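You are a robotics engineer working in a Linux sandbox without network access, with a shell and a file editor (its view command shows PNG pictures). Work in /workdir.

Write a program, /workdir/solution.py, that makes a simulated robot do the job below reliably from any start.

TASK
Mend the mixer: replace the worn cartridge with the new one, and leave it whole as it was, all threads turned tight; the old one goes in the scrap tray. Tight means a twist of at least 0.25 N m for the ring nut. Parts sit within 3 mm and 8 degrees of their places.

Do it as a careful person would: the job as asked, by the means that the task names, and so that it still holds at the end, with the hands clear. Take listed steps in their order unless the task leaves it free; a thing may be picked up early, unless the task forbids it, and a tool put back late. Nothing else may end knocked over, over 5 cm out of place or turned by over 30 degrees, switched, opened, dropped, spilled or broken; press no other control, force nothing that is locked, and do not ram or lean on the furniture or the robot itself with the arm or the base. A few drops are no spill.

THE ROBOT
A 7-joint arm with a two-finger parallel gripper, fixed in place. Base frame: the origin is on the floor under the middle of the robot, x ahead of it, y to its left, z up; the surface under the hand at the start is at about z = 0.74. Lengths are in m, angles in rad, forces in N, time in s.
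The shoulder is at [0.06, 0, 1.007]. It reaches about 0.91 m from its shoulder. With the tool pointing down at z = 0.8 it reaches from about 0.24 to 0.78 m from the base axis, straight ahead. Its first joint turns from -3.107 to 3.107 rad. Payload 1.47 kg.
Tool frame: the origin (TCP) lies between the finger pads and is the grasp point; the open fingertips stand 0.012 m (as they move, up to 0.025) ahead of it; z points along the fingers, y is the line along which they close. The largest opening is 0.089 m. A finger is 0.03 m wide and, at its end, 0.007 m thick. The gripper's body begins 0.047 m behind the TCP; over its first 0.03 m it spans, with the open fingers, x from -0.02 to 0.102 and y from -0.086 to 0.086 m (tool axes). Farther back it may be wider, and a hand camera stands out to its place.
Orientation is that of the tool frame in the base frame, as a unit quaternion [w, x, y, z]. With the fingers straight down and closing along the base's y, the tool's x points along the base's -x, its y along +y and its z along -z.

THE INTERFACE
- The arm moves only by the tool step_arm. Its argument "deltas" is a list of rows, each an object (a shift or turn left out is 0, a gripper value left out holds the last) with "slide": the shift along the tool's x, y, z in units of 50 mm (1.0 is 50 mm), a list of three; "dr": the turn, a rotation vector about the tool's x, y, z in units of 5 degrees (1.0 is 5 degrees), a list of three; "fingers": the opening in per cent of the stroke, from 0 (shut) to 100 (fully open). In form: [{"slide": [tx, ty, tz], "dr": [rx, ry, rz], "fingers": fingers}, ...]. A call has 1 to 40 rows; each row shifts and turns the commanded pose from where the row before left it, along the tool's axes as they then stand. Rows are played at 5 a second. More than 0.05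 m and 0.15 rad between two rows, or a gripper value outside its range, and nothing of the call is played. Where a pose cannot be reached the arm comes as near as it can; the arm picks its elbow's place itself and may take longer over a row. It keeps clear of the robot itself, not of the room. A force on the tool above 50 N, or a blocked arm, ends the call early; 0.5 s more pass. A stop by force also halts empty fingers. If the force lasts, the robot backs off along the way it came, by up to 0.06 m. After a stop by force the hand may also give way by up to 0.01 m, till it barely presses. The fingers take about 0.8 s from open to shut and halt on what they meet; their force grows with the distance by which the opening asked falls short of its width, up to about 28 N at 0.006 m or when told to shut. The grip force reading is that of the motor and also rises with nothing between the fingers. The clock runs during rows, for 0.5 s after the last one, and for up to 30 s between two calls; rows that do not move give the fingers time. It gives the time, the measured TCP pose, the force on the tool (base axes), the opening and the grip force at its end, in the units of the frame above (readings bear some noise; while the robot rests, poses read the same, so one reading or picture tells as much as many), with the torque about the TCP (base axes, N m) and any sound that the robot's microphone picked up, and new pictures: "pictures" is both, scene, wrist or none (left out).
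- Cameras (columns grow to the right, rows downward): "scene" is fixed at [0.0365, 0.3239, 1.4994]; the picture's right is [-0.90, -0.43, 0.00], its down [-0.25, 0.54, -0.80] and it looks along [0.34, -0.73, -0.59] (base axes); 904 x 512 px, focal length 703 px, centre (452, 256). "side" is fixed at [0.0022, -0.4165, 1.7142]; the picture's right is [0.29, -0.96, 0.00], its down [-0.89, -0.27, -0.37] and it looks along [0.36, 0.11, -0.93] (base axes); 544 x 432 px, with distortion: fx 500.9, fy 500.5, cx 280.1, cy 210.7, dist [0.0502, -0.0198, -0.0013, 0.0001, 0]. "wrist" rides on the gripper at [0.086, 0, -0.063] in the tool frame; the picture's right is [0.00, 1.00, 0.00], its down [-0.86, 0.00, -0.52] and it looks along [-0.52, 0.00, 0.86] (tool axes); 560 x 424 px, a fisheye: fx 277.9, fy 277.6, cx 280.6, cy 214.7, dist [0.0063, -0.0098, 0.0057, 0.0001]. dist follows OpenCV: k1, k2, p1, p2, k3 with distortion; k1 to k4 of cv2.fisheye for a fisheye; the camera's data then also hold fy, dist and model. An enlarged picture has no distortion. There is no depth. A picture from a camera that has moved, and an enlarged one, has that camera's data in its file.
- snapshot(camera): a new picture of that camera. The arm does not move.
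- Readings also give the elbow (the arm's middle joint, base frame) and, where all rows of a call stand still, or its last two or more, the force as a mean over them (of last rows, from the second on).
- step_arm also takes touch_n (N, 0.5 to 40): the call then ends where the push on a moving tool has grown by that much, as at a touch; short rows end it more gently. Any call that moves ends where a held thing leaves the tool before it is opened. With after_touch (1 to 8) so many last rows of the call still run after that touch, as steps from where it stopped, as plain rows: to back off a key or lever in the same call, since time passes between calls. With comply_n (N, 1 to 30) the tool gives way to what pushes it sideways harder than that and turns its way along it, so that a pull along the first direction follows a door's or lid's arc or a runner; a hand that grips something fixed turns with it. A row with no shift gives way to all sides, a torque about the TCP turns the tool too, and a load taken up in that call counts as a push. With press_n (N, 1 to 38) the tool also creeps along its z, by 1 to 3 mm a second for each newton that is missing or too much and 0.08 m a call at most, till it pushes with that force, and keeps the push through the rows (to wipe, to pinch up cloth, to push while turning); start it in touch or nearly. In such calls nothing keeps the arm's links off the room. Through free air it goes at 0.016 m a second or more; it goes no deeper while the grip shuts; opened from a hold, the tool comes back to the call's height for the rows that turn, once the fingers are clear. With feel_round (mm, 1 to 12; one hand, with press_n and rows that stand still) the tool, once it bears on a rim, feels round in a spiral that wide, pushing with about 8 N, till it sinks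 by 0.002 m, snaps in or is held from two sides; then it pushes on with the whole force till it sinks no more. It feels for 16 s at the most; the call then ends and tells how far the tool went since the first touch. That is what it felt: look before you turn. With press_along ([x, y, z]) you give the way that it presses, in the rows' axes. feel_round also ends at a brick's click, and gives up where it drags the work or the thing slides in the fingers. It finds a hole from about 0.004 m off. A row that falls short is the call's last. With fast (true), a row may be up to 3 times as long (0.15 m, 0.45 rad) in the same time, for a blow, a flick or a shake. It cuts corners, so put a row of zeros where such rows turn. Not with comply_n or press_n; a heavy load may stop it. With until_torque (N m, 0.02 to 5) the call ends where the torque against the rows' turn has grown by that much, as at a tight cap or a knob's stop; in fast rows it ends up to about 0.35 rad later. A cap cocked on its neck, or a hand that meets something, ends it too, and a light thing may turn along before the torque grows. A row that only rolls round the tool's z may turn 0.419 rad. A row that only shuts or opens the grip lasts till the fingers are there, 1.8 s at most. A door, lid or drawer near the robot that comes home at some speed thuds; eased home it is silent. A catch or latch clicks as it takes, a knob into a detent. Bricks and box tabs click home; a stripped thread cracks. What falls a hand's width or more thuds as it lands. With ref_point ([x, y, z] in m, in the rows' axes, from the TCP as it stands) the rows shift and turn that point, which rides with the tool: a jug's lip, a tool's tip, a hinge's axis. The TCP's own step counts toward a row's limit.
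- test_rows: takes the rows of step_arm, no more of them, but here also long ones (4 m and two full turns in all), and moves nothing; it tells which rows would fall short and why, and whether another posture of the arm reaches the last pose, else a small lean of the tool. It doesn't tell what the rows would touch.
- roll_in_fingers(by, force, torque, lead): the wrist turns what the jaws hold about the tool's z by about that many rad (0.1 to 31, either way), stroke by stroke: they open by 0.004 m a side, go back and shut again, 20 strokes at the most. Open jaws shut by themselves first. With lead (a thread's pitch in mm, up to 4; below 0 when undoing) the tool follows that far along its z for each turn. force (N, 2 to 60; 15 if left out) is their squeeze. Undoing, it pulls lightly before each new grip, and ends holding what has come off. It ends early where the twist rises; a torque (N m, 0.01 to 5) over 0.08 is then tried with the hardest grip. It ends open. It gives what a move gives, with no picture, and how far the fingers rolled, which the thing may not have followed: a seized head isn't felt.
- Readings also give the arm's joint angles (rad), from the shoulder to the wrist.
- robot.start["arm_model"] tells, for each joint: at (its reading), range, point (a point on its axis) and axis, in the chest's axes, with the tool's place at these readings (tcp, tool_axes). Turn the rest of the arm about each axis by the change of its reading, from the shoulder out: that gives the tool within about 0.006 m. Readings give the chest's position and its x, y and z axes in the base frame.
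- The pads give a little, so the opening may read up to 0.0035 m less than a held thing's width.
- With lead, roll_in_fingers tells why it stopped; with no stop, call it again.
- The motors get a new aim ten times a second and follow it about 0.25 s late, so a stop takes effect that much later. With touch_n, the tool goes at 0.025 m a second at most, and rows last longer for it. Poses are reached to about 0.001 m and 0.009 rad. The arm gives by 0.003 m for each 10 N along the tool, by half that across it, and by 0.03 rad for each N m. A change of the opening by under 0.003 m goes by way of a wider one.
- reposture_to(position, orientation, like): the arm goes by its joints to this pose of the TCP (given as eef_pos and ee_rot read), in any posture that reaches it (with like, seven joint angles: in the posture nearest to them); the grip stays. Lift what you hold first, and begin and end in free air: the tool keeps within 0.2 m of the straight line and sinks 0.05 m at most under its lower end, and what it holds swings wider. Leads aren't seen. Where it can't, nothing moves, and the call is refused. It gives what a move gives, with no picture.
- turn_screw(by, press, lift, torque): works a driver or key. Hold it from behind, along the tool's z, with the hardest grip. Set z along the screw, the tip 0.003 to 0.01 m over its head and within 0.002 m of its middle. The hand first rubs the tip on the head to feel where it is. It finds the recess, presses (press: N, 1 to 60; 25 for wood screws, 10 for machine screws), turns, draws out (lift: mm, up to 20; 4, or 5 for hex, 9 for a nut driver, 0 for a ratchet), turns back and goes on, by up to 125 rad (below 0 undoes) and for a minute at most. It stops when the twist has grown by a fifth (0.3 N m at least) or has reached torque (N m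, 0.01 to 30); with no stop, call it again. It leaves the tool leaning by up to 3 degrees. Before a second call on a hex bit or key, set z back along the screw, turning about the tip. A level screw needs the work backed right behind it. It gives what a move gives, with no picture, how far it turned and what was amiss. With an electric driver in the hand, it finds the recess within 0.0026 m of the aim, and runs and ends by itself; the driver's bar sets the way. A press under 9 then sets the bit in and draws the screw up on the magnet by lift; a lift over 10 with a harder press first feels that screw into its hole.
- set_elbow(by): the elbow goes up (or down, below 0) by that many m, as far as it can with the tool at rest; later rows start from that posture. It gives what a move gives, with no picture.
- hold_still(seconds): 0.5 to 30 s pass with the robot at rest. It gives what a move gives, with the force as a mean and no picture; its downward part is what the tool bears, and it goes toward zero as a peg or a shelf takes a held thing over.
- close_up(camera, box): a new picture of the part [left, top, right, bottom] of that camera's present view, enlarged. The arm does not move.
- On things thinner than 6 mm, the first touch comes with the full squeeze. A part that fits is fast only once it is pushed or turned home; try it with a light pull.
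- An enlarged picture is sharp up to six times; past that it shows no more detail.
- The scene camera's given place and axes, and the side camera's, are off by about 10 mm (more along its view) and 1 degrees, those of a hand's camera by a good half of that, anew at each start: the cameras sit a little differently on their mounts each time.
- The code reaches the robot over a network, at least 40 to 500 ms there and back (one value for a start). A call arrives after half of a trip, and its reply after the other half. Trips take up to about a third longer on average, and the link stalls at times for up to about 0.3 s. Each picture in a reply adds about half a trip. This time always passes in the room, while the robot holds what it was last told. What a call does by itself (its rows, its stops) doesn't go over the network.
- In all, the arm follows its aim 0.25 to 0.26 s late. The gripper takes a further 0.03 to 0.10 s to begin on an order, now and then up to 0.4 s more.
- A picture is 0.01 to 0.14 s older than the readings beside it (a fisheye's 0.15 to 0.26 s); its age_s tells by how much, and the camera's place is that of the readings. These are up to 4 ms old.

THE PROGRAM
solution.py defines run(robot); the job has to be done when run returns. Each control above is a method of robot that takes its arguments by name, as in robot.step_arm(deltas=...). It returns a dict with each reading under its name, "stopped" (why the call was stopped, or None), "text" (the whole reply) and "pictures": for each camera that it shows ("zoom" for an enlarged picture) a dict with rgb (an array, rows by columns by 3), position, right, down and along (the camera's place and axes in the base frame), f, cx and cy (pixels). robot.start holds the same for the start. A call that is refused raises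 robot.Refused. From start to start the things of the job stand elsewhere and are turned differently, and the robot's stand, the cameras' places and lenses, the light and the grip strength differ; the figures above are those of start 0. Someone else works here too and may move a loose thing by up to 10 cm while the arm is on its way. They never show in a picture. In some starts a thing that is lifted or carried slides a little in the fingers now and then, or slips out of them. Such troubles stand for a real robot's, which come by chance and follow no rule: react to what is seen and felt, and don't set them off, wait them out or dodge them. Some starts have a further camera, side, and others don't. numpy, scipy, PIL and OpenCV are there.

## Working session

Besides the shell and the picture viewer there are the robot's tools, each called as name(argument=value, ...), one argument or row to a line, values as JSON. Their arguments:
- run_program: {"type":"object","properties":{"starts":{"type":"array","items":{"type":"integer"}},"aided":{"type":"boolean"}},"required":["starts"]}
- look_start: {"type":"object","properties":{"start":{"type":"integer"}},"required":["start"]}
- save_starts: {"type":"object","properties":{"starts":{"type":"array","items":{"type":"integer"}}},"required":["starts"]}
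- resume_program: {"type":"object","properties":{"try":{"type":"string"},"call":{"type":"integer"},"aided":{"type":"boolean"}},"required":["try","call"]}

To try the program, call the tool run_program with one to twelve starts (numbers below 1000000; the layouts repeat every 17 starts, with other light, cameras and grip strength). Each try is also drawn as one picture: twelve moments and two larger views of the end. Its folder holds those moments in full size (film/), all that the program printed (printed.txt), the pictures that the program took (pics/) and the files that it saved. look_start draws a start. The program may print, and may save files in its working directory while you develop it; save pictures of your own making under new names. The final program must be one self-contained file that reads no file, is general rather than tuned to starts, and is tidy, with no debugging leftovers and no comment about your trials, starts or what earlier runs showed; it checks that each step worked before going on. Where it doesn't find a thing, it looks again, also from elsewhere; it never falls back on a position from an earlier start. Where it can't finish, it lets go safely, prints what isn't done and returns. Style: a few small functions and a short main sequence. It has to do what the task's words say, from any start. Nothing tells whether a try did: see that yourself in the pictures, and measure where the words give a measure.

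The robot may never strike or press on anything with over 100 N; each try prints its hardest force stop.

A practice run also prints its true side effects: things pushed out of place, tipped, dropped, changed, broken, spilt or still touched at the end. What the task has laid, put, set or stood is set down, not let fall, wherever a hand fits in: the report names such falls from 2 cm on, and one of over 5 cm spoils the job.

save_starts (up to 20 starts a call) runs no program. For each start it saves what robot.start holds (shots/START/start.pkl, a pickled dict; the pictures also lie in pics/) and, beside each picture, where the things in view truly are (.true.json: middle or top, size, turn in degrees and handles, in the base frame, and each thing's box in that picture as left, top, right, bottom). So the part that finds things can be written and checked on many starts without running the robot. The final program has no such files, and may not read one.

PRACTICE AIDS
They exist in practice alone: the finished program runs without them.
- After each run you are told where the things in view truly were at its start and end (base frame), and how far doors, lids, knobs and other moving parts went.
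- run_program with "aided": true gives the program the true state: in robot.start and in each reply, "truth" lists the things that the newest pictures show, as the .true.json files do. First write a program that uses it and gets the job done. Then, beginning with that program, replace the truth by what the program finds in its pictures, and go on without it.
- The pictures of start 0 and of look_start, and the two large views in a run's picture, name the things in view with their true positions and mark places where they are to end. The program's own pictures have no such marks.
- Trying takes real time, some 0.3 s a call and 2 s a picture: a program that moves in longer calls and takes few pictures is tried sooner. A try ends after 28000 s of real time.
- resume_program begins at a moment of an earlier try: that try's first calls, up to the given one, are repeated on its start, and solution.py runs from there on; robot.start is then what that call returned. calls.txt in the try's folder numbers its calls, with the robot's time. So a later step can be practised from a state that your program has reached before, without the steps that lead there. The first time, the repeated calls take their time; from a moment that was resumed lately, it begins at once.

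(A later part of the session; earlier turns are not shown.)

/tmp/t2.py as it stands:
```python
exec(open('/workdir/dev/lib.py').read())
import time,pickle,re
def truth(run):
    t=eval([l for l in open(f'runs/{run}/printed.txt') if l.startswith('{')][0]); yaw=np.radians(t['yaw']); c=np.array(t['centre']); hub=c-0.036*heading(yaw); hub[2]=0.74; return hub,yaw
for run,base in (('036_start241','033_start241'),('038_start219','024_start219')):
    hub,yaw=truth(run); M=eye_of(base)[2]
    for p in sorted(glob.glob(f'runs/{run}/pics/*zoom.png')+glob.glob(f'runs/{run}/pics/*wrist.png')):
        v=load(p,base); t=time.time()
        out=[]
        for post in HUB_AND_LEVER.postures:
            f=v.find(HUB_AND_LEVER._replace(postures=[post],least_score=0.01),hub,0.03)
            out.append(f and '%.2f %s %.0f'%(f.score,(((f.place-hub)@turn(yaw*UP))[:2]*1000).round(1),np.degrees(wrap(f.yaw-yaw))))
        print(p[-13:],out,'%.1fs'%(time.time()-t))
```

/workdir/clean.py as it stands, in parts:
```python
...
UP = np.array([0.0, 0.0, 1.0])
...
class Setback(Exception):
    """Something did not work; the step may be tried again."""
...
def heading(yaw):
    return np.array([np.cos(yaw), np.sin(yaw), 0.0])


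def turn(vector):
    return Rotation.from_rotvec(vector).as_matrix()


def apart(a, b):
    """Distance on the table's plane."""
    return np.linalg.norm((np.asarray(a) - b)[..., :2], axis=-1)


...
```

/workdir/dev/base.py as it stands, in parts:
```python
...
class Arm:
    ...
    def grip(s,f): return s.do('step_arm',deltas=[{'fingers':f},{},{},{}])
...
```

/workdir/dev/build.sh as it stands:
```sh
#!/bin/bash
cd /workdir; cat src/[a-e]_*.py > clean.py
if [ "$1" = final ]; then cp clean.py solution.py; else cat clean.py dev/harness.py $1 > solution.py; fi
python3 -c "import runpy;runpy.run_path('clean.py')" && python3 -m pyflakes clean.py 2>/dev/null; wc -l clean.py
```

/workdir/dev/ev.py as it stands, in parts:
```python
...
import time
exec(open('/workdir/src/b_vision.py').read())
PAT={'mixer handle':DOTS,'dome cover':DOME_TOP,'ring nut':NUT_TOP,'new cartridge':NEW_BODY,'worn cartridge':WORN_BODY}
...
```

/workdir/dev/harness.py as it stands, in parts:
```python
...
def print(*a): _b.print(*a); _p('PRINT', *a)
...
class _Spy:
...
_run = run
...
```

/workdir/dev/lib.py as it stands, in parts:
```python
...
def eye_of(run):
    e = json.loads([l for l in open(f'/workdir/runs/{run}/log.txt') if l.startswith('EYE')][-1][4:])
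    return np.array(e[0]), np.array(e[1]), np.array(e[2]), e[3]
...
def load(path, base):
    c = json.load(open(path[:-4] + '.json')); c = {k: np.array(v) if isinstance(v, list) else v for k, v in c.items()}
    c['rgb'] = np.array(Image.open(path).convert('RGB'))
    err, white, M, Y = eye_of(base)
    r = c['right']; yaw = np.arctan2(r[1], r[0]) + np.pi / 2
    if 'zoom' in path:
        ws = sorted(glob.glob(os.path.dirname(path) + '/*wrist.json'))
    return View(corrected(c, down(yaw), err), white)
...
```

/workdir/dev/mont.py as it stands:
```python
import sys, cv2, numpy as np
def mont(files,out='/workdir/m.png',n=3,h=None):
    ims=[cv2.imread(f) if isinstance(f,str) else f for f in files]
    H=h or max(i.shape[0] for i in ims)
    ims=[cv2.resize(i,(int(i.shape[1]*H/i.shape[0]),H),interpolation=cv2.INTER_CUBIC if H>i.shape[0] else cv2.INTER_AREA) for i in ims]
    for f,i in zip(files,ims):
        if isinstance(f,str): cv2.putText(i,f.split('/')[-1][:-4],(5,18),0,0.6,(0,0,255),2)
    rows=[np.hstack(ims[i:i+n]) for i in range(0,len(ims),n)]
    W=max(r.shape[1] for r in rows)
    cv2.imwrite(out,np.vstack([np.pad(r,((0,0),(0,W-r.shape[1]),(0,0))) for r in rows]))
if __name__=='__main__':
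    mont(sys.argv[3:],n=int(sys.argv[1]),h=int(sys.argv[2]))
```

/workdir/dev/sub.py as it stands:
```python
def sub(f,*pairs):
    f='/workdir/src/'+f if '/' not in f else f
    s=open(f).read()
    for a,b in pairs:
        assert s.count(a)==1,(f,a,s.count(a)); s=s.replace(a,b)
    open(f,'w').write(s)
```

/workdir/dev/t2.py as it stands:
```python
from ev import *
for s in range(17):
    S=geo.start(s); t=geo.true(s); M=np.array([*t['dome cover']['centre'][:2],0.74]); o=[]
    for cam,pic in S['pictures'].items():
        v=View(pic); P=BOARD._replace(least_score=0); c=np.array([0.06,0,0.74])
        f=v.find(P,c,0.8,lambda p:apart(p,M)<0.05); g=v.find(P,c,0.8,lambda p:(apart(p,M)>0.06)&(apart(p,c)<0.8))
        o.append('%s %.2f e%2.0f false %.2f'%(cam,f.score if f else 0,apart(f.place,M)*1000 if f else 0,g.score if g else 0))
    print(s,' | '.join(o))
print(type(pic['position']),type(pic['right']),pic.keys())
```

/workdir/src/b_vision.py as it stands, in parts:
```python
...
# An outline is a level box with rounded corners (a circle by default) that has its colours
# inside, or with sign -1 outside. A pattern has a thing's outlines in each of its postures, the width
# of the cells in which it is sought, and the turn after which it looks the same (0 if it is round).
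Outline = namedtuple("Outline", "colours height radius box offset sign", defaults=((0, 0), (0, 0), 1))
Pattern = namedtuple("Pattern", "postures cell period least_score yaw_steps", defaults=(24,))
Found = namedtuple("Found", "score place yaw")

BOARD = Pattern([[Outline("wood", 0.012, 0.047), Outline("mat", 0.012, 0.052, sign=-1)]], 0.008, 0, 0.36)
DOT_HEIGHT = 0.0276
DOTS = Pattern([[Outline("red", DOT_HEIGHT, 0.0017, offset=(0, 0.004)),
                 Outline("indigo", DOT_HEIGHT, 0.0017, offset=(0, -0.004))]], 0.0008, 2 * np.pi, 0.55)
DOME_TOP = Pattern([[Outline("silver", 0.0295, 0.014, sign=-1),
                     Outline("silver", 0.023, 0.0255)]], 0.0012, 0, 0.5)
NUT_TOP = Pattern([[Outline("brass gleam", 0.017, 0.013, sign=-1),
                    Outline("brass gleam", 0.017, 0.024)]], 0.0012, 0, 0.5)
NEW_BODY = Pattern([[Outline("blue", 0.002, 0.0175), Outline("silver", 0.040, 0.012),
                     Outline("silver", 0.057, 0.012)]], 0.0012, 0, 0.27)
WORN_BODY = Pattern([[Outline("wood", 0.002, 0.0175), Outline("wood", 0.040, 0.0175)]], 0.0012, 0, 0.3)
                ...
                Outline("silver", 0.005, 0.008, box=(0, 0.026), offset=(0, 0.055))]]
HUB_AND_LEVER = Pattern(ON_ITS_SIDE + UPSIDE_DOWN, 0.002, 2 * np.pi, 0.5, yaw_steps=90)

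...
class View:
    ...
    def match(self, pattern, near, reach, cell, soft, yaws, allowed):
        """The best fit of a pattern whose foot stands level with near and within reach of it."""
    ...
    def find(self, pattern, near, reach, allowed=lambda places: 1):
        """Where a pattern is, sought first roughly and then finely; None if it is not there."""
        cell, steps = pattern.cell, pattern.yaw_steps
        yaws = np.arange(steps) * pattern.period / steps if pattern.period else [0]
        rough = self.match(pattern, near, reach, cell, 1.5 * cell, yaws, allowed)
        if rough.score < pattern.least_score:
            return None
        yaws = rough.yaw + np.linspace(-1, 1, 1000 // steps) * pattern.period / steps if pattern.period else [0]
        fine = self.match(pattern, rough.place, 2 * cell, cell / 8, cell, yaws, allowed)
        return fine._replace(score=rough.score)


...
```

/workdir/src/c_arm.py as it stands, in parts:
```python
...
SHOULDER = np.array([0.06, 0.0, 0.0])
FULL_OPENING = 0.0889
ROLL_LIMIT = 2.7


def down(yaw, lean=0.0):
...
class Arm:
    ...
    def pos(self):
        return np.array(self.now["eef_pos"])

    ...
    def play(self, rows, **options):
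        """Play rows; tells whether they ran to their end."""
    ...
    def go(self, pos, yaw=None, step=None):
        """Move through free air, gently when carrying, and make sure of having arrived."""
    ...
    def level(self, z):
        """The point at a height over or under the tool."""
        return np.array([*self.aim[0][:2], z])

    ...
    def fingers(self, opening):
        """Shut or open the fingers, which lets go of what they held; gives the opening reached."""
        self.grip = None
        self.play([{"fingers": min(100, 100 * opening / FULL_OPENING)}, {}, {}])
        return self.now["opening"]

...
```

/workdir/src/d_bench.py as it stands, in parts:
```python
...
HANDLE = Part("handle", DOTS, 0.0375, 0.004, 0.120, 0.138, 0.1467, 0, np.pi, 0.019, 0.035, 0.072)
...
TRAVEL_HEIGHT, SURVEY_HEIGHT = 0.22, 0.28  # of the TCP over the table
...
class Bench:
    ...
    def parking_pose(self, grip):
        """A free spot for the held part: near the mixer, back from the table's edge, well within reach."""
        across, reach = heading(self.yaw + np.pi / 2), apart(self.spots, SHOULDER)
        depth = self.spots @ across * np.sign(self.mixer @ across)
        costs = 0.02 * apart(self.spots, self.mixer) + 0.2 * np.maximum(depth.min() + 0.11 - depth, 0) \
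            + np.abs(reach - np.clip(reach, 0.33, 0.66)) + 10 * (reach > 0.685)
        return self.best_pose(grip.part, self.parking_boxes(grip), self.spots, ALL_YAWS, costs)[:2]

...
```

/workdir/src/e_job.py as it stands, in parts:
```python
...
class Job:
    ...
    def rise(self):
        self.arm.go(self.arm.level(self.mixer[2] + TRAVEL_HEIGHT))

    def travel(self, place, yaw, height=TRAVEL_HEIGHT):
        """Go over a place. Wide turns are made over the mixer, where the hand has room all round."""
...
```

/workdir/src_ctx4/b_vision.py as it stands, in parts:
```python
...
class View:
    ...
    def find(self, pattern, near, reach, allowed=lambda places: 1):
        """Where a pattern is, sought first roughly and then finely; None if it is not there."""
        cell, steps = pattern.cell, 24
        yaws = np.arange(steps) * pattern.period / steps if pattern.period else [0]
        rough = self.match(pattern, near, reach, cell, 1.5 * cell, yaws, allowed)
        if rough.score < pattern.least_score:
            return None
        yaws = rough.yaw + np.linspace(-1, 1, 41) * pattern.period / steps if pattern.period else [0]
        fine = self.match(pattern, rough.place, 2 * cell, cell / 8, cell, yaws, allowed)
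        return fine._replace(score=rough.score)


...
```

```bash
cd /workdir && grep -n "turn_over\|HUB_AND_LEVER\|yaw_steps" src/*.py | cut -c1-150 && cat > /tmp/e3.py <<'E'
exec(open('/workdir/dev/sub.py').read())
sub('b_vision.py',
('''        yaws = rough.yaw + np.linspace(-1, 1, 41) * pattern.period / steps if pattern.period else [0]
''','''        yaws = rough.yaw + np.linspace(-1, 1, 1000 // steps) * pattern.period / steps if pattern.period else [0]
'''),
('0.0015, 2 * np.pi, 0.4, yaw_steps=90','0.002, 2 * np.pi, 0.5, yaw_steps=90'))
E
python3 /tmp/e3.py; dev/build.sh final; timeout 500 python3 /tmp/t2.py
```

```text
src/b_vision.py:21:Pattern = namedtuple("Pattern", "postures cell period least_score yaw_steps", defaults=(24,))
src/b_vision.py:40:HUB_AND_LEVER = Pattern(ON_ITS_SIDE + UPSIDE_DOWN, 0.0015, 2 * np.pi, 0.4, yaw_steps=90)
src/b_vision.py:115:        cell, steps = pattern.cell, pattern.yaw_steps
src/d_bench.py:13:TOPPLED = HANDLE._replace(name="toppled handle", pattern=HUB_AND_LEVER, hold=0.012, lever=0)
src/e_job.py:48:            self.turn_over()
src/e_job.py:162:    def turn_over(self):
1025 clean.py
073_wrist.png [None, None, None] 1.3s
081_wrist.png ['0.76 [ 3.  20.7] -101', '0.40 [ -4.6 -18. ] 77', '0.39 [ 1.6 10.1] -102'] 8.2s
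/084_zoom.png ['0.81 [ 2.5 18.1] -98', '0.40 [ -1.1 -20.3] 79', '0.43 [ 2.8 -0.1] -98'] 8.9s
/088_zoom.png ['0.79 [ 2.2 19. ] -98', '0.41 [ -2.2 -19.4] 79', '0.41 [3.1 1. ] -98'] 8.0s
074_wrist.png ['0.44 [-6.2 10.3] -84', '0.48 [ -6.6 -11.3] 85', '0.69 [-1.9 -0.6] -91'] 8.1s
078_wrist.png ['0.44 [-4.7 11.3] -86', '0.48 [ -4.9 -11.6] 85', '0.69 [-2.  -0.4] -91'] 8.6s
/081_zoom.png ['0.51 [-2.8 10.9] -88', '0.55 [ -3.  -14.1] 86', '0.78 [-1.4 -0.5] -90'] 8.9s
/085_zoom.png ['0.52 [-1.6 12.3] -88', '0.52 [ -1.9 -12.7] 87', '0.78 [-0.7 -0.2] -91'] 8.8s
```

```bash
cd /workdir && cat > dev/x_drop.py <<'E'

class _Done(Exception): pass
_st = {'turned': 0, 'drops': 0}
_park, _turn_over = Job.park, Job.turn_over
def _tilt(job):
    job.arm.robot.snapshot(camera='wrist'); t = _truth['mixer handle']; return t['centre'], t['yaw'], t['tilt']
def _dpark(self):
    arm = self.arm
    if _st['turned']:
        _park(self); self.rise(); print('END', _tilt(self)); raise _Done
    _st['drops'] += 1
    if _st['drops'] > 3: raise _Done
    place, yaw = self.bench.parking_pose(arm.grip)
    self.travel(place, yaw)
    self.bench.lying[HANDLE] = Found(1, place, yaw + arm.grip.yaw)
    arm.go(place + 0.12 * UP)
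    s = np.sign(np.cos(arm.grip.yaw))
    rng = np.random.default_rng(int(arm.now['t'] * 100))
    d = rng.choice([-1, 1]) * rng.uniform(0.9, 1.2)
    arm.play([{'dr': [d * 180 / np.pi / 5 / 8, 0, 0]}] * 8 + [{'dr': [0, 0, 0]}]); arm.aim = arm.pos, arm.rot
    arm.fingers(0.085); arm.go(arm.level(0.97)); print('DROPPED', _tilt(self))
    raise Setback('dropped by the harness')
def _dturn(self):
    _st['turned'] += 1; _turn_over(self); print('TURNED', _tilt(self))
Job.park, Job.turn_over = _dpark, _dturn
def run(robot):
    try: _run(_Spy(robot))
    except _Done: pass
E
dev/build.sh dev/x_drop.py
```

```text
1025 clean.py
```

run_program(
  starts=[3,11],
  aided=true,
)

```text
start 3: the program crashed; ended at 58 s after 42 calls; force stops 0; side effects: none; picture: runs/044_start3/film.png
truly, at the start (base frame, m): new cartridge middle [0.554, 0.483, 0.777], turned 91.0 degrees; dome cover middle [0.365, 0.585, 0.843], turned 0.0 degrees; mixer handle middle [0.401, 0.585, 0.878], turned 0.0 degrees; scrap top [0.36, 0.434, 0.744], turned -20.0 degrees; carrier handle middle [0.127, 0.415, 0.828], turned 0.0 degrees; scrap tray middle [0.36, 0.434, 0.754], turned -20.0 degrees
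truly, at the end (base frame, m): new cartridge middle [0.554, 0.483, 0.777], turned 91.0 degrees; dome cover middle [0.365, 0.585, 0.843], turned 0.0 degrees; mixer handle middle [0.401, 0.585, 0.878], turned 0.0 degrees; scrap top [0.36, 0.434, 0.744], turned -20.0 degrees; scrap tray middle [0.36, 0.434, 0.754], turned -20.0 degrees; tap leaflet middle [0.385, 0.859, 0.873], turned 1.0 degrees; carrier handle middle [0.127, 0.415, 0.828], turned 0.0 degrees; yellow hood middle [0.105, 0.585, 0.763], turned 0.0 degrees; pink hood middle [0.105, 0.505, 0.763], turned 0.0 degrees; green hood middle [0.105, 0.67, 0.763], turned 0.0 degrees; vent insert middle [0.057, 0.415, 0.749], turned 0.0 degrees; green collar middle [-0.01, 0.51, 0.749], turned 0.0 degrees
Traceback (most recent call last):
  File "solution.py", line 1113, in run
    try: _run(_Spy(robot))
         ~~~~^^^^^^^^^^^^^
  File "solution.py", line 1002, in run
    job = Job(arm, eye, survey(arm, eye))
                        ~~~~~~^^^^^^^^^^
  File "solution.py", line 1083, in survey
    b = _survey(arm, eye); import pickle; pickle.dump({k: ({p.name: f and tuple(f) for p, f in v.items()} if k == 'lying' else v and tuple(v) if k == 'tray' else v) for k, v in vars(b).items()}, open('bench.pkl', 'wb')); _p('EYE', _json.dumps([eye.error.tolist(), eye.white.tolist(), b.mixer.tolist(), b.yaw])); return b
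  File "solution.py", line 628, in survey
    bench.lying[NEW] = best_find(bench, views, NEW_BODY)
    ~~~~~~~~~~~^^^^^
TypeError: unhashable type: 'list'

start 11: the program crashed; ended at 53 s after 39 calls; force stops 0; side effects: none; picture: runs/044_start11/film.png
truly, at the start (base frame, m): new cartridge middle [0.321, -0.361, 0.777], turned -68.0 degrees; dome cover middle [0.435, -0.465, 0.843], turned -90.0 degrees; mixer handle middle [0.435, -0.501, 0.878], turned -90.0 degrees; scrap top [0.295, -0.555, 0.744], turned -163.0 degrees; carrier handle middle [0.265, -0.227, 0.828], turned -90.0 degrees; pink hood middle [0.355, -0.205, 0.763], turned -90.0 degrees; scrap tray middle [0.295, -0.555, 0.754], turned -163.0 degrees; yellow hood middle [0.435, -0.205, 0.763], turned -90.0 degrees; vent insert middle [0.265, -0.157, 0.749], turned -90.0 degrees; green hood middle [0.52, -0.205, 0.763], turned -90.0 degrees; vent insert middle [0.265, -0.091, 0.749], turned -90.0 degrees
truly, at the end (base frame, m): new cartridge middle [0.321, -0.361, 0.777], turned -68.0 degrees; dome cover middle [0.435, -0.465, 0.843], turned -90.0 degrees; mixer handle middle [0.435, -0.501, 0.878], turned -90.0 degrees; scrap top [0.295, -0.555, 0.744], turned -163.0 degrees; scrap tray middle [0.295, -0.555, 0.754], turned -163.0 degrees; tap leaflet middle [0.713, -0.467, 0.873], turned -105.0 degrees; carrier handle middle [0.265, -0.227, 0.828], turned -90.0 degrees; yellow hood middle [0.435, -0.205, 0.763], turned -90.0 degrees; pink hood middle [0.355, -0.205, 0.763], turned -90.0 degrees; green hood middle [0.52, -0.205, 0.763], turned -90.0 degrees; vent insert middle [0.265, -0.157, 0.749], turned -90.0 degrees; green collar middle [0.36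, -0.09, 0.749], turned -90.0 degrees
Traceback (most recent call last):
  File "solution.py", line 1113, in run
    try: _run(_Spy(robot))
         ~~~~^^^^^^^^^^^^^
  File "solution.py", line 1002, in run
    job = Job(arm, eye, survey(arm, eye))
                        ~~~~~~^^^^^^^^^^
  File "solution.py", line 1083, in survey
    b = _survey(arm, eye); import pickle; pickle.dump({k: ({p.name: f and tuple(f) for p, f in v.items()} if k == 'lying' else v and tuple(v) if k == 'tray' else v) for k, v in vars(b).items()}, open('bench.pkl', 'wb')); _p('EYE', _json.dumps([eye.error.tolist(), eye.white.tolist(), b.mixer.tolist(), b.yaw])); return b
  File "solution.py", line 628, in survey
    bench.lying[NEW] = best_find(bench, views, NEW_BODY)
    ~~~~~~~~~~~^^^^^
TypeError: unhashable type: 'list'
```

```bash
cd /workdir && cat > /tmp/e4.py <<'E'
exec(open('/workdir/dev/sub.py').read())
sub('b_vision.py',
('''# inside, or with sign -1 outside. A pattern has a thing's outlines in each of its postures, the width
# of the cells in which it is sought, and the turn after which it looks the same (0 if it is round).
''','''# inside, or with sign -1 outside.
'''),
('''Pattern = namedtuple("Pattern", "postures cell period least_score yaw_steps", defaults=(24,))
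Found = namedtuple("Found", "score place yaw")
''','''Found = namedtuple("Found", "score place yaw")


class Pattern:
    """A thing's outlines in each of its postures, the width of the cells in which it is sought,
    and the turn after which it looks the same (0 if it is round)."""

    def __init__(self, postures, cell, period, least_score, yaw_steps=24):
        self.postures, self.cell, self.period = postures, cell, period
        self.least_score, self.yaw_steps = least_score, yaw_steps

'''))
E
python3 /tmp/e4.py; dev/build.sh dev/x_drop.py
```

```text
1033 clean.py
```

run_program(
  starts=[3,11],
  aided=true,
)

```text
start 3: the program ran to its end; ended at 513 s after 294 calls; force stops 0; side effects: none; picture: runs/045_start3/film.png
truly, at the start (base frame, m): new cartridge middle [0.554, 0.483, 0.777], turned 91.0 degrees; dome cover middle [0.365, 0.585, 0.843], turned 0.0 degrees; mixer handle middle [0.401, 0.585, 0.878], turned 0.0 degrees; scrap top [0.36, 0.434, 0.744], turned -20.0 degrees; carrier handle middle [0.127, 0.415, 0.828], turned 0.0 degrees; scrap tray middle [0.36, 0.434, 0.754], turned -20.0 degrees
truly, at the end (base frame, m): new cartridge middle [0.554, 0.483, 0.777], turned 91.0 degrees; dome cover middle [0.365, 0.585, 0.843], turned 0.0 degrees; mixer handle middle [0.278, 0.739, 0.753], turned 6.0 degrees; worn cartridge middle [0.365, 0.585, 0.84], turned 0.0 degrees; scrap top [0.36, 0.434, 0.744], turned -20.0 degrees; scrap tray middle [0.36, 0.434, 0.754], turned -20.0 degrees; tap leaflet middle [0.385, 0.859, 0.873], turned 1.0 degrees; carrier handle middle [0.127, 0.415, 0.828], turned 0.0 degrees; yellow hood middle [0.105, 0.585, 0.763], turned 0.0 degrees; pink hood middle [0.105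, 0.505, 0.763], turned 0.0 degrees; green hood middle [0.105, 0.67, 0.763], turned 0.0 degrees; vent insert middle [0.057, 0.415, 0.749], turned 0.0 degrees
Setback: the handle slipped out of the fingers
DROPPED ([0.278, 0.739, 0.753], 6.0, 175)
Setback: dropped by the harness
Setback: the hand did not get to [0.247 0.732 0.96 ]
Setback: the handle is not on the mixer
Setback: the toppled handle is no longer where it was
Setback: the handle is not on the mixer
Not done: take off the handle; take off the dome; unscrew the ring nut; put the worn cartridge in the scrap tray; put in the new cartridge; screw the ring nut tight; put on the dome; put on the handle

start 11: the program ran to its end; ended at 449 s after 235 calls; force stops 0; side effects: bb handle tipped; bb handle was pushed out of place; picture: runs/045_start11/film.png
truly, at the start (base frame, m): new cartridge middle [0.321, -0.361, 0.777], turned -68.0 degrees; dome cover middle [0.435, -0.465, 0.843], turned -90.0 degrees; mixer handle middle [0.435, -0.501, 0.878], turned -90.0 degrees; scrap top [0.295, -0.555, 0.744], turned -163.0 degrees; carrier handle middle [0.265, -0.227, 0.828], turned -90.0 degrees; pink hood middle [0.355, -0.205, 0.763], turned -90.0 degrees; scrap tray middle [0.295, -0.555, 0.754], turned -163.0 degrees; yellow hood middle [0.435, -0.205, 0.763], turned -90.0 degrees; vent insert middle [0.265, -0.157, 0.749], turned -90.0 degrees; green hood middle [0.52, -0.205, 0.763], turned -90.0 degrees; vent insert middle [0.265, -0.091, 0.749], turned -90.0 degrees
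truly, at the end (base frame, m): new cartridge middle [0.321, -0.361, 0.777], turned -68.0 degrees; dome cover middle [0.435, -0.465, 0.843], turned -90.0 degrees; mixer handle middle [0.483, -0.136, 0.757], turned 66.0 degrees; worn cartridge middle [0.435, -0.465, 0.84], turned -90.0 degrees; scrap top [0.295, -0.555, 0.744], turned -163.0 degrees; scrap tray middle [0.295, -0.555, 0.754], turned -163.0 degrees; tap leaflet middle [0.713, -0.468, 0.873], turned -105.0 degrees; yellow hood middle [0.435, -0.205, 0.763], turned -90.0 degrees; pink hood middle [0.355, -0.205, 0.763], turned -90.0 degrees; green hood middle [0.531, -0.202, 0.763], turned -89.0 degrees; vent insert middle [0.26, -0.154, 0.749], turned -85.0 degrees
DROPPED ([0.503, -0.316, 0.758], 80.0, 0)
Setback: dropped by the harness
DROPPED ([0.561, -0.503, 0.758], -81.0, 0)
Setback: dropped by the harness
Setback: the hand did not get to [ 0.64  -0.582  0.96 ]
Setback: the handle is not on the mixer
DROPPED ([0.483, -0.136, 0.757], 66.0, 171)
Setback: dropped by the harness
Setback: the hand did not get to [ 0.568 -0.635  0.96 ]
Not done: take off the handle; take off the dome; unscrew the ring nut; put the worn cartridge in the scrap tray; put in the new cartridge; screw the ring nut tight; put on the dome; put on the handle
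```

```bash
cd /workdir && grep -v "^PIC" runs/045_start3/log.txt | grep -n "PRINT\|toppled\|POSE\|stopped" | cut -c1-210 | tail -50; grep -B4 "did not get" runs/045_start3/log.txt | cut -c1-260;  grep -B3 "did not get" runs/045_start11/log.txt | cut -c1-260
```

```text
37:  #37 step survey>survey>feel_top>feel_top touch_n t50 [0.3646, 0.5847, 0.9109] y-51.8 F [-0.8, 0.0, 0.5] T -0.02 o 0.0001 j -0.295 1.89  stopped in row 22: the force on the tool changed by as much as was as
57:  #46 step pick_from_mixer>feel_top>feel_top touch_n t73 [0.3652, 0.5856, 0.911] y-0.2 F [-0.6, -0.2, 1.0] T 0.02 o 0.0001 j -0.126 1.051  stopped in row 24: the force on the tool changed by as much as was a
69:POSE handle 1435 [-0.16 -0.04] yaw 0 room 0.016
72:  #59 step  t104 [0.2099, 0.5425, 0.8594] y-0.4 F [0.4, -0.1, 0.1] T -0.02 o 0.0 j 1.393 0.068  stopped in row 9: the held thing left the tool; the commanded pose is 
73:PRINT Setback: the handle slipped out of the fingers
77:POSE handle 1 [-0.16 -0.04] yaw 0 room 0.016
81:POSE handle 1 [-0.137 -0.008] yaw -6 room -0.003
95:POSE handle 1435 [-0.16 -0.04] yaw 0 room 0.016
101:PRINT DROPPED ([0.278, 0.739, 0.753], 6.0, 175)
102:PRINT Setback: dropped by the harness
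106:POSE handle 1 [-0.16 -0.04] yaw 0 room 0.016
165:FIND 146 toppled reach 0.250 none 
169:FIND 150 toppled reach 0.250 0.51 [0.2034 0.3435 0.7399] 
170:POSE toppled handle 1 [-0.161 -0.242] yaw 131 room -0.055
174:FIND 154 toppled reach 0.110 0.51 [0.1624 0.355  0.7399] 
175:POSE toppled handle 1 [-0.202 -0.231] yaw -1 room -0.057
180:FIND 159 toppled reach 0.110 none 
185:FIND 164 toppled reach 0.250 none 
189:FIND 168 toppled reach 0.250 0.51 [0.2471 0.7323 0.7399] 
190:POSE toppled handle 1 [-0.118  0.146] yaw 98 room -0.077
195:PRINT Setback: the hand did not get to [0.247 0.732 0.96 ]
207:  #184 step pick_from_mixer>feel_top>feel_top touch_n t325 [0.3654, 0.5864, 0.9022] y0.1 F [-0.2, -0.1, 0.1] T -0.02 o 0.0 j -0.159 1.033  stopped in row 27: the force on the tool changed by as much as was 
212:PRINT Setback: the handle is not on the mixer
268:FIND 243 toppled reach 0.250 none 
272:FIND 247 toppled reach 0.250 none 
276:FIND 251 toppled reach 0.250 0.51 [0.4804 0.5603 0.7399] 
277:POSE toppled handle 1 [ 0.115 -0.025] yaw 87 room -0.076
281:FIND 255 toppled reach 0.110 none 
287:FIND 261 toppled reach 0.250 none 
291:FIND 265 toppled reach 0.250 none 
295:FIND 269 toppled reach 0.250 0.51 [0.4801 0.5598 0.7399] 
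296:POSE toppled handle 1 [ 0.115 -0.025] yaw 87 room -0.075
300:FIND 273 toppled reach 0.110 0.51 [0.4614 0.559  0.7399] 
301:POSE toppled handle 1 [ 0.096 -0.026] yaw 87 room -0.076
305:FIND 277 toppled reach 0.110 0.51 [0.4651 0.5618 0.7399] 
308:FIND 280 toppled reach 0.015 none 
309:PRINT Setback: the toppled handle is no longer where it was
317:  #288 step pick_from_mixer>feel_top>feel_top touch_n t505 [0.3646, 0.5858, 0.9024] y0.1 F [-0.2, -0.5, 1.3] T 0.0 o 0.0001 j -0.225 1.007  stopped in row 27: the force on the tool changed by as much as was
322:PRINT Setback: the handle is not on the mixer
326:PRINT Not done: take off the handle; take off the dome; unscrew the ring nut; put the worn cartridge in the scrap tray; put in the new cartridge; screw the ring nut tight; put on the dome; put on the handle
  #169 step pick_from_mat>visit>turn_over>pick_from_mat>visit>travel t297 [0.3653, 0.5848, 0.9612] y97.4 F [0.1, -0.8, -0.2] T 0.01 o 0.056 j 1.025 0.717 0.117 1.037 -0.08 1.388 -0.572  
  #170 step pick_from_mat>visit>turn_over>pick_from_mat>visit>travel t300 [0.2802, 0.6889, 0.8113] y97.2 F [0.4, -0.4, 0.2] T -0.01 o 0.056 j 1.243 1.346 0.117 0.346 -0.119 1.45 -0.414  
  #171 step pick_from_mat>visit>turn_over>pick_from_mat>visit>travel t301 [0.2787, 0.6891, 0.8118] y97.2 F [-0.1, -1.2, 0.0] T 0.0 o 0.056 j 1.246 1.346 0.117 0.344 -0.119 1.452 -0.412  
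  #172 step pick_from_mat>visit>turn_over>pick_from_mat>visit>travel t302 [0.2764, 0.6903, 0.8107] y97.2 F [0.3, -0.8, -0.1] T 0.0 o 0.056 j 1.248 1.34 0.117 0.358 -0.117 1.443 -0.407  
PRINT Setback: the hand did not get to [0.247 0.732 0.96 ]
  #97 step pick_from_mat>visit>travel t172 [0.5493, -0.5315, 0.8109] y46.5 F [0.3, 0.4, -0.7] T 0.01 o 0.056 j 0.26 -1.585  
  #98 step pick_from_mat>visit>travel t173 [0.5492, -0.5317, 0.8111] y46.5 F [-0.3, -0.5, -0.3] T 0.01 o 0.056 j 0.26 -1.585  
  #99 step pick_from_mat>visit>travel t174 [0.5492, -0.5317, 0.8111] y46.5 F [-0.2, 0.6, -0.3] T -0.01 o 0.056 j 0.26 -1.585  
PRINT Setback: the hand did not get to [ 0.64  -0.582  0.96 ]
--
  #229 step pick_from_mat>visit>turn_over>pick_from_mat>visit>travel t439 [0.5115, -0.5651, 0.8097] y179.2 F [-0.1, 0.4, 0.5] T -0.01 o 0.0558 j -0.86 1.358 -0.229 0.33 0.225 1.457 2.22  
  #230 step pick_from_mat>visit>turn_over>pick_from_mat>visit>travel t439 [0.5119, -0.5657, 0.8089] y179.2 F [-0.4, 0.7, 0.0] T 0.0 o 0.0558 j -0.857 1.342 -0.227 0.363 0.223 1.44 2.218  
  #231 step pick_from_mat>visit>turn_over>pick_from_mat>visit>travel t440 [0.5118, -0.5659, 0.8091] y179.2 F [1.3, -1.0, -0.5] T -0.01 o 0.0558 j -0.857 1.344 -0.227 0.361 0.223 1.44 2.218  
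PRINT Setback: the hand did not get to [ 0.568 -0.635  0.96 ]
```

View /workdir/runs/045_start3/film.png

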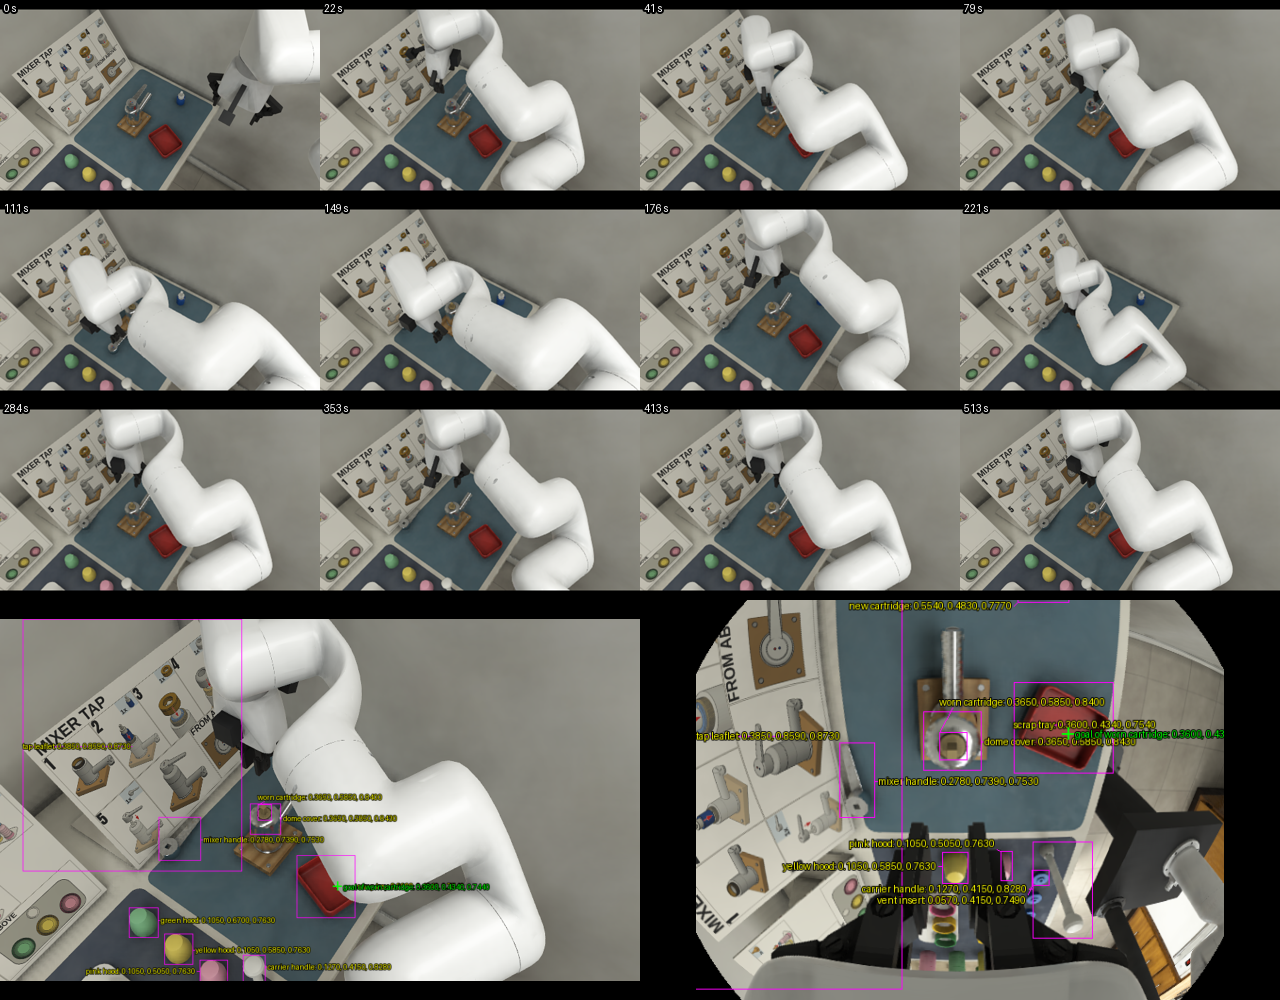

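```bash
cd /workdir && ls runs/*/bench.pkl | tr '\n' ' '; nproc; cat > /tmp/t3.py <<'E'
exec(open('/workdir/dev/lib.py').read())
import pickle
from multiprocessing import Pool
cv2.setNumThreads(1)
def job(a):
    run,p=a
    err,white,M,Y=eye_of(run); v=load(p,run)
    def allowed(places):
        l=(places-M)@turn(Y*UP); return (l[...,0]>-0.23)&(l[...,0]<0.28)&(l[...,1]>-0.26)&(l[...,1]<0.2)&(apart(places,M)>0.045)
    P=HUB_AND_LEVER; f=v.match(P,M+np.array([0.03,-0.03,0])@turn(-Y*UP),0.26,P.cell,1.5*P.cell,np.arange(90)*2*np.pi/90,allowed)
    return run,p[-13:-10],round(float(f.score),2),((f.place-M)@turn(Y*UP))[:2].round(2).tolist()
jobs=[]
for r in ['045_start3','045_start11','023_start204','024_start219','033_start241','033_start242']:
    ps=[p for p in sorted(glob.glob(f'runs/{r}/pics/*wrist.png')) if int(p[-13:-10])>80][:14]
    jobs+=[(r,p) for p in ps]
with Pool(4) as pool: R=pool.map(job,jobs)
for r in sorted(set(x[0] for x in R)): print(r,*[f'{x[2]}{x[3]}'.replace(' ','') for x in R if x[0]==r])
E
dev/build.sh final; time timeout 550 python3 /tmp/t3.py
```

```text
runs/033_start212/bench.pkl runs/033_start237/bench.pkl runs/033_start238/bench.pkl runs/033_start239/bench.pkl runs/033_start240/bench.pkl runs/033_start241/bench.pkl runs/033_start242/bench.pkl runs/033_start243/bench.pkl runs/033_start244/bench.pkl runs/033_start245/bench.pkl runs/033_start247/bench.pkl runs/033_start248/bench.pkl runs/045_start11/bench.pkl runs/045_start3/bench.pkl 2
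1033 clean.py
023_start204 0.66[0.03,-0.08] 0.61[0.03,-0.08] 0.61[0.03,-0.09] 0.61[0.03,-0.09] 0.7[0.03,-0.09] 0.72[0.03,-0.08] 0.7[0.03,-0.08] 0.69[0.03,-0.08] 0.58[0.03,-0.08] 0.59[0.03,-0.09] 0.69[0.03,-0.09] 0.49[0.03,-0.09] 0.65[0.03,-0.08] 0.59[0.03,-0.09]
024_start219 0.65[-0.08,0.08] 0.69[-0.08,0.08] 0.74[-0.08,0.08] 0.67[-0.08,0.08] 0.69[-0.08,0.08] 0.48[0.12,-0.01] 0.7[-0.08,0.08] 0.67[-0.08,0.08] 0.69[-0.08,0.08] 0.67[-0.08,0.08] 0.63[-0.08,0.08] 0.69[-0.08,0.08] 0.72[-0.08,0.08] 0.69[-0.08,0.08]
033_start241 0.51[0.11,0.03] 0.5[0.1,-0.02] 0.49[0.12,-0.03] 0.48[0.13,0.02] 0.45[0.21,0.06] 0.47[0.12,0.02] 0.47[0.12,-0.01] 0.46[0.2,-0.13] 0.43[-0.2,-0.23] 0.4[0.14,0.08] 0.49[0.11,0.03] 0.48[0.1,-0.02] 0.49[0.12,-0.03] 0.47[0.13,0.02]
033_start242 0.71[-0.12,-0.06] 0.71[-0.12,-0.06] 0.79[-0.12,-0.06] 0.67[-0.12,-0.06] 0.49[0.02,0.14] 0.47[0.12,0.14] 0.74[-0.12,-0.06] 0.74[-0.12,-0.06] 0.74[-0.12,-0.06] 0.75[-0.12,-0.06] 0.7[-0.12,-0.06] 0.7[-0.13,-0.06] 0.79[-0.12,-0.06] 0.77[-0.12,-0.06]
045_start11 0.57[0.0,0.12] 0.55[0.12,0.03] 0.61[0.0,0.12] 0.5[0.16,-0.04] 0.53[0.12,0.03] 0.51[0.1,0.17] 0.59[0.17,0.13] 0.5[0.11,0.17] 0.5[0.1,0.17] 0.52[0.1,0.17] 0.51[0.12,-0.02] 0.48[0.06,0.16] 0.52[0.12,0.02] 0.5[0.12,0.02]
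045_start3 0.48[-0.19,-0.21] 0.5[0.11,0.03] 0.52[-0.12,0.15] 0.48[0.12,-0.02] 0.44[-0.12,0.15] 0.41[-0.03,0.16] 0.46[0.11,0.01] 0.45[-0.19,0.09] 0.53[-0.12,0.15] 0.47[-0.12,0.15] 0.46[0.13,0.01] 0.49[0.11,0.03] 0.5[-0.12,0.15] 0.48[0.11,0.03]
real	1m15.811s
user	2m26.350s
sys	0m3.015s
```

```bash
cd /workdir && cat > /tmp/e5.py <<'E'
exec(open('/workdir/dev/sub.py').read())
sub('b_vision.py',('0.002, 2 * np.pi, 0.5, yaw_steps=90','0.002, 2 * np.pi, 0.6, yaw_steps=90'))
sub('c_arm.py',('ROLL_LIMIT = 2.7\n','ROLL_LIMIT = 2.7\nREACH = 0.713  # from the shoulder, with the tool pointing down and well over the mat\n'))
sub('e_job.py',('''        arm = self.arm
        if arm.pos[2] < self.mixer[2] + TRAVEL_HEIGHT - 0.01:''','''        arm = self.arm
        if apart(place, SHOULDER) > REACH:
            raise Setback(f"{np.round(place, 3)} is out of reach")
        if arm.pos[2] < self.mixer[2] + TRAVEL_HEIGHT - 0.01:'''))
sub('/workdir/dev/x_drop.py',('''    arm.go(place + 0.12 * UP)
    s = np.sign(np.cos(arm.grip.yaw))
    rng = np.random.default_rng(int(arm.now['t'] * 100))
    d = rng.choice([-1, 1]) * rng.uniform(0.9, 1.2)
    arm.play([{'dr': [d * 180 / np.pi / 5 / 8, 0, 0]}] * 8 + [{'dr': [0, 0, 0]}]); arm.aim = arm.pos, arm.rot
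    arm.fingers(0.085);''','''    rng = np.random.default_rng(int(arm.now['t'] * 100))
    arm.go(place + rng.uniform(0.09, 0.14) * UP)
    arm.play([{'dr': [rng.choice([-1, 1]) * rng.uniform(0.8, 1.6), 0, 0]}] * 3 + [{'dr': [0, 0, 0]}]); arm.aim = arm.pos, arm.rot
    arm.fingers(0.045);'''),("> 3: raise","> 4: raise"))
E
python3 /tmp/e5.py; dev/build.sh dev/x_drop.py; grep -n "SURVEY_HEIGHT" src/e_job.py
```

```text
1036 clean.py
38:                self.travel(self.mixer - shift * heading(yaw), yaw, SURVEY_HEIGHT)
348:        self.travel(self.mixer, self.arm.yaw, SURVEY_HEIGHT)
360:            arm.move(arm.level(max(arm.pos[2], TABLE_GUESS + SURVEY_HEIGHT)))
```

```bash
cd /workdir && cat > /tmp/e6.py <<'E'
exec(open('/workdir/dev/sub.py').read())
sub('c_arm.py',('REACH = 0.713  # from the shoulder, with the tool pointing down and well over the mat\n','EASY_REACH, REACH = 0.685, 0.713  # with the tool pointing down: high over the mat, and just over it\n'))
sub('d_bench.py',('10 * (reach > 0.685)','10 * (reach > EASY_REACH)'))
sub('e_job.py',('''                self.travel(self.mixer - shift * heading(yaw), yaw, SURVEY_HEIGHT)
''','''                place = self.mixer - shift * heading(yaw)
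                self.travel(place if apart(place, SHOULDER) < EASY_REACH else self.mixer, yaw, SURVEY_HEIGHT)
'''))
E
python3 /tmp/e6.py; dev/build.sh dev/x_drop.py
```

```text
1037 clean.py
```

run_program(
  starts=[2,5,7],
  aided=true,
)

```text
start 2: the program ran to its end; ended at 446 s after 269 calls; force stops 0; side effects: none; picture: runs/046_start2/film.png
truly, at the start (base frame, m): new cartridge middle [0.302, -0.25, 0.777], turned 65.0 degrees; dome cover middle [0.435, -0.265, 0.843], turned -90.0 degrees; mixer handle middle [0.435, -0.301, 0.878], turned -90.0 degrees; scrap top [0.323, -0.363, 0.744], turned 12.0 degrees; scrap tray middle [0.323, -0.363, 0.754], turned 12.0 degrees; carrier handle middle [0.265, -0.027, 0.828], turned -90.0 degrees; tap leaflet middle [0.697, -0.307, 0.873], turned -90.0 degrees
truly, at the end (base frame, m): new cartridge middle [0.302, -0.25, 0.777], turned 65.0 degrees; dome cover middle [0.435, -0.265, 0.843], turned -90.0 degrees; mixer handle middle [0.374, -0.134, 0.753], turned -55.0 degrees; worn cartridge middle [0.435, -0.265, 0.84], turned -90.0 degrees; scrap top [0.323, -0.363, 0.744], turned 12.0 degrees; scrap tray middle [0.323, -0.363, 0.754], turned 12.0 degrees; tap leaflet middle [0.697, -0.307, 0.873], turned -90.0 degrees; carrier handle middle [0.265, -0.027, 0.828], turned -90.0 degrees; yellow hood middle [0.435, -0.005, 0.763], turned -90.0 degrees; pink hood middle [0.355, -0.005, 0.763], turned -90.0 degrees; green hood middle [0.52, -0.005, 0.763], turned -90.0 degrees; vent insert middle [0.265, 0.043, 0.749], turned -90.0 degrees
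DROPPED ([0.374, -0.134, 0.753], -55.0, 175)
Setback: dropped by the harness
Setback: the toppled handle is no longer where it was
Setback: the handle is not on the mixer
Setback: the toppled handle is no longer where it was
Setback: the handle is not on the mixer
Setback: the toppled handle is no longer where it was
Not done: take off the handle; take off the dome; unscrew the ring nut; put the worn cartridge in the scrap tray; put in the new cartridge; screw the ring nut tight; put on the dome; put on the handle

start 5: the program ran to its end; ended at 502 s after 274 calls; force stops 0; side effects: none; picture: runs/046_start5/film.png
truly, at the start (base frame, m): new cartridge middle [0.424, 0.354, 0.777], turned 7.0 degrees; dome cover middle [0.315, 0.535, 0.843], turned 0.0 degrees; mixer handle middle [0.351, 0.535, 0.878], turned 0.0 degrees; scrap top [0.443, 0.515, 0.744], turned 69.0 degrees; carrier handle middle [0.077, 0.365, 0.828], turned 0.0 degrees; pink hood middle [0.055, 0.455, 0.763], turned 0.0 degrees; scrap tray middle [0.443, 0.515, 0.754], turned 69.0 degrees; yellow hood middle [0.055, 0.535, 0.763], turned 0.0 degrees
truly, at the end (base frame, m): new cartridge middle [0.424, 0.354, 0.777], turned 7.0 degrees; dome cover middle [0.315, 0.535, 0.843], turned 0.0 degrees; mixer handle middle [0.255, 0.442, 0.754], turned 50.0 degrees; worn cartridge middle [0.315, 0.535, 0.84], turned 0.0 degrees; scrap top [0.443, 0.515, 0.744], turned 69.0 degrees; tap leaflet middle [0.313, 0.76, 0.873], turned -6.0 degrees; scrap tray middle [0.443, 0.515, 0.754], turned 69.0 degrees; carrier handle middle [0.077, 0.365, 0.828], turned 0.0 degrees; yellow hood middle [0.055, 0.535, 0.763], turned 0.0 degrees; pink hood middle [0.055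, 0.455, 0.763], turned 0.0 degrees; green hood middle [0.055, 0.62, 0.763], turned 0.0 degrees; vent insert middle [0.007, 0.365, 0.749], turned 0.0 degrees
DROPPED ([0.255, 0.442, 0.754], 50.0, 90)
Setback: dropped by the harness
Setback: the toppled handle is no longer where it was
Setback: the handle is not on the mixer
Setback: the toppled handle is no longer where it was
Setback: the handle is not on the mixer
Setback: the toppled handle is no longer where it was
Not done: take off the handle; take off the dome; unscrew the ring nut; put the worn cartridge in the scrap tray; put in the new cartridge; screw the ring nut tight; put on the dome; put on the handle

start 7: the program ran to its end; ended at 429 s after 269 calls; force stops 0; side effects: none; picture: runs/046_start7/film.png
truly, at the start (base frame, m): new cartridge middle [0.3, -0.529, 0.777], turned -108.0 degrees; dome cover middle [0.435, -0.365, 0.843], turned -90.0 degrees; mixer handle middle [0.435, -0.401, 0.878], turned -90.0 degrees; scrap top [0.476, -0.497, 0.744], turned -154.0 degrees; carrier handle middle [0.265, -0.127, 0.828], turned -90.0 degrees; pink hood middle [0.355, -0.105, 0.763], turned -90.0 degrees; yellow hood middle [0.435, -0.105, 0.763], turned -90.0 degrees; green collar middle [0.36, 0.01, 0.749], turned -90.0 degrees; green hood middle [0.52, -0.105, 0.763], turned -90.0 degrees; vent insert middle [0.265, -0.057, 0.749], turned -90.0 degrees; vent insert middle [0.265, 0.009, 0.749], turned -90.0 degrees; pink collar middle [0.36, 0.095, 0.749], turned -90.0 degrees; vent insert middle [0.265, 0.075, 0.749], turned -90.0 degrees; bottle carrier middle [0.482, 0.095, 0.753], turned -90.0 degrees
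truly, at the end (base frame, m): new cartridge middle [0.3, -0.529, 0.777], turned -108.0 degrees; dome cover middle [0.435, -0.365, 0.843], turned -90.0 degrees; mixer handle middle [0.384, -0.227, 0.754], turned -18.0 degrees; worn cartridge middle [0.435, -0.365, 0.84], turned -90.0 degrees; scrap top [0.476, -0.497, 0.744], turned -154.0 degrees; scrap tray middle [0.476, -0.497, 0.754], turned -154.0 degrees; tap leaflet middle [0.689, -0.37, 0.873], turned -95.0 degrees; carrier handle middle [0.265, -0.127, 0.828], turned -90.0 degrees; yellow hood middle [0.435, -0.105, 0.763], turned -90.0 degrees; pink hood middle [0.355, -0.105, 0.763], turned -90.0 degrees; green hood middle [0.52, -0.105, 0.763], turned -90.0 degrees; vent insert middle [0.265, -0.057, 0.749], turned -90.0 degrees
DROPPED ([0.384, -0.227, 0.754], -18.0, 90)
Setback: dropped by the harness
Setback: the toppled handle is no longer where it was
Setback: the handle is not on the mixer
Setback: the toppled handle is no longer where it was
Setback: the handle is not on the mixer
Setback: the toppled handle is no longer where it was
Not done: take off the handle; take off the dome; unscrew the ring nut; put the worn cartridge in the scrap tray; put in the new cartridge; screw the ring nut tight; put on the dome; put on the handle
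```

```bash
cd /workdir && for s in 2 5 7; do grep -v "^PIC" runs/046_start$s/log.txt | grep "toppled\|DROPPED" | head -7 | cut -c1-120; done; python3 - <<'E'
import re,glob,subprocess
fs=[]
for s in (2,5,7):
    L=open(f'/workdir/runs/046_start{s}/log.txt').read()
    n=int(re.search(r'FIND (\d+) toppled reach 0.015',L).group(1)); fs+=glob.glob(f'/workdir/runs/046_start{s}/pics/{n:03d}_zoom.png'); print(s,n)
subprocess.run(['python3','/workdir/dev/mont.py','3','300',*fs])
E
```

```text
PRINT DROPPED ([0.374, -0.134, 0.753], -55.0, 175)
FIND 117 toppled reach 0.250 0.65 [ 0.3512 -0.1052  0.7399] 
POSE toppled handle 1 [-0.161 -0.082] yaw -54 room -0.022
FIND 121 toppled reach 0.110 0.77 [ 0.3522 -0.104   0.7399] 
FIND 124 toppled reach 0.015 none 
PRINT Setback: the toppled handle is no longer where it was
FIND 188 toppled reach 0.250 0.64 [ 0.3512 -0.1052  0.7399] 
PRINT DROPPED ([0.255, 0.442, 0.754], 50.0, 90)
FIND 121 toppled reach 0.250 0.79 [0.2183 0.4303 0.7399] 
POSE toppled handle 1 [-0.097 -0.105] yaw -50 room 0.016
FIND 125 toppled reach 0.110 0.83 [0.2171 0.4308 0.7399] 
FIND 128 toppled reach 0.015 none 
PRINT Setback: the toppled handle is no longer where it was
FIND 192 toppled reach 0.250 0.69 [0.2183 0.4303 0.7399] 
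PRINT DROPPED ([0.384, -0.227, 0.754], -18.0, 90)
FIND 119 toppled reach 0.260 0.79 [ 0.348  -0.2282  0.7397] 
POSE toppled handle 1 [-0.136 -0.088] yaw -13 room 0.002
FIND 123 toppled reach 0.110 0.83 [ 0.3465 -0.231   0.7397] 
FIND 126 toppled reach 0.015 none 
PRINT Setback: the toppled handle is no longer where it was
FIND 188 toppled reach 0.260 0.80 [ 0.3485 -0.2292  0.7397] 
2 124
5 128
7 126Traceback (most recent call last):
  File "/workdir/dev/mont.py", line 12, in <module>
    mont(sys.argv[3:],n=int(sys.argv[1]),h=int(sys.argv[2]))
    ~~~~^^^^^^^^^^^^^^^^^^^^^^^^^^^^^^^^^^^^^^^^^^^^^^^^^^^^
  File "/workdir/dev/mont.py", line 9, in mont
    W=max(r.shape[1] for r in rows)
ValueError: max() iterable argument is empty
```

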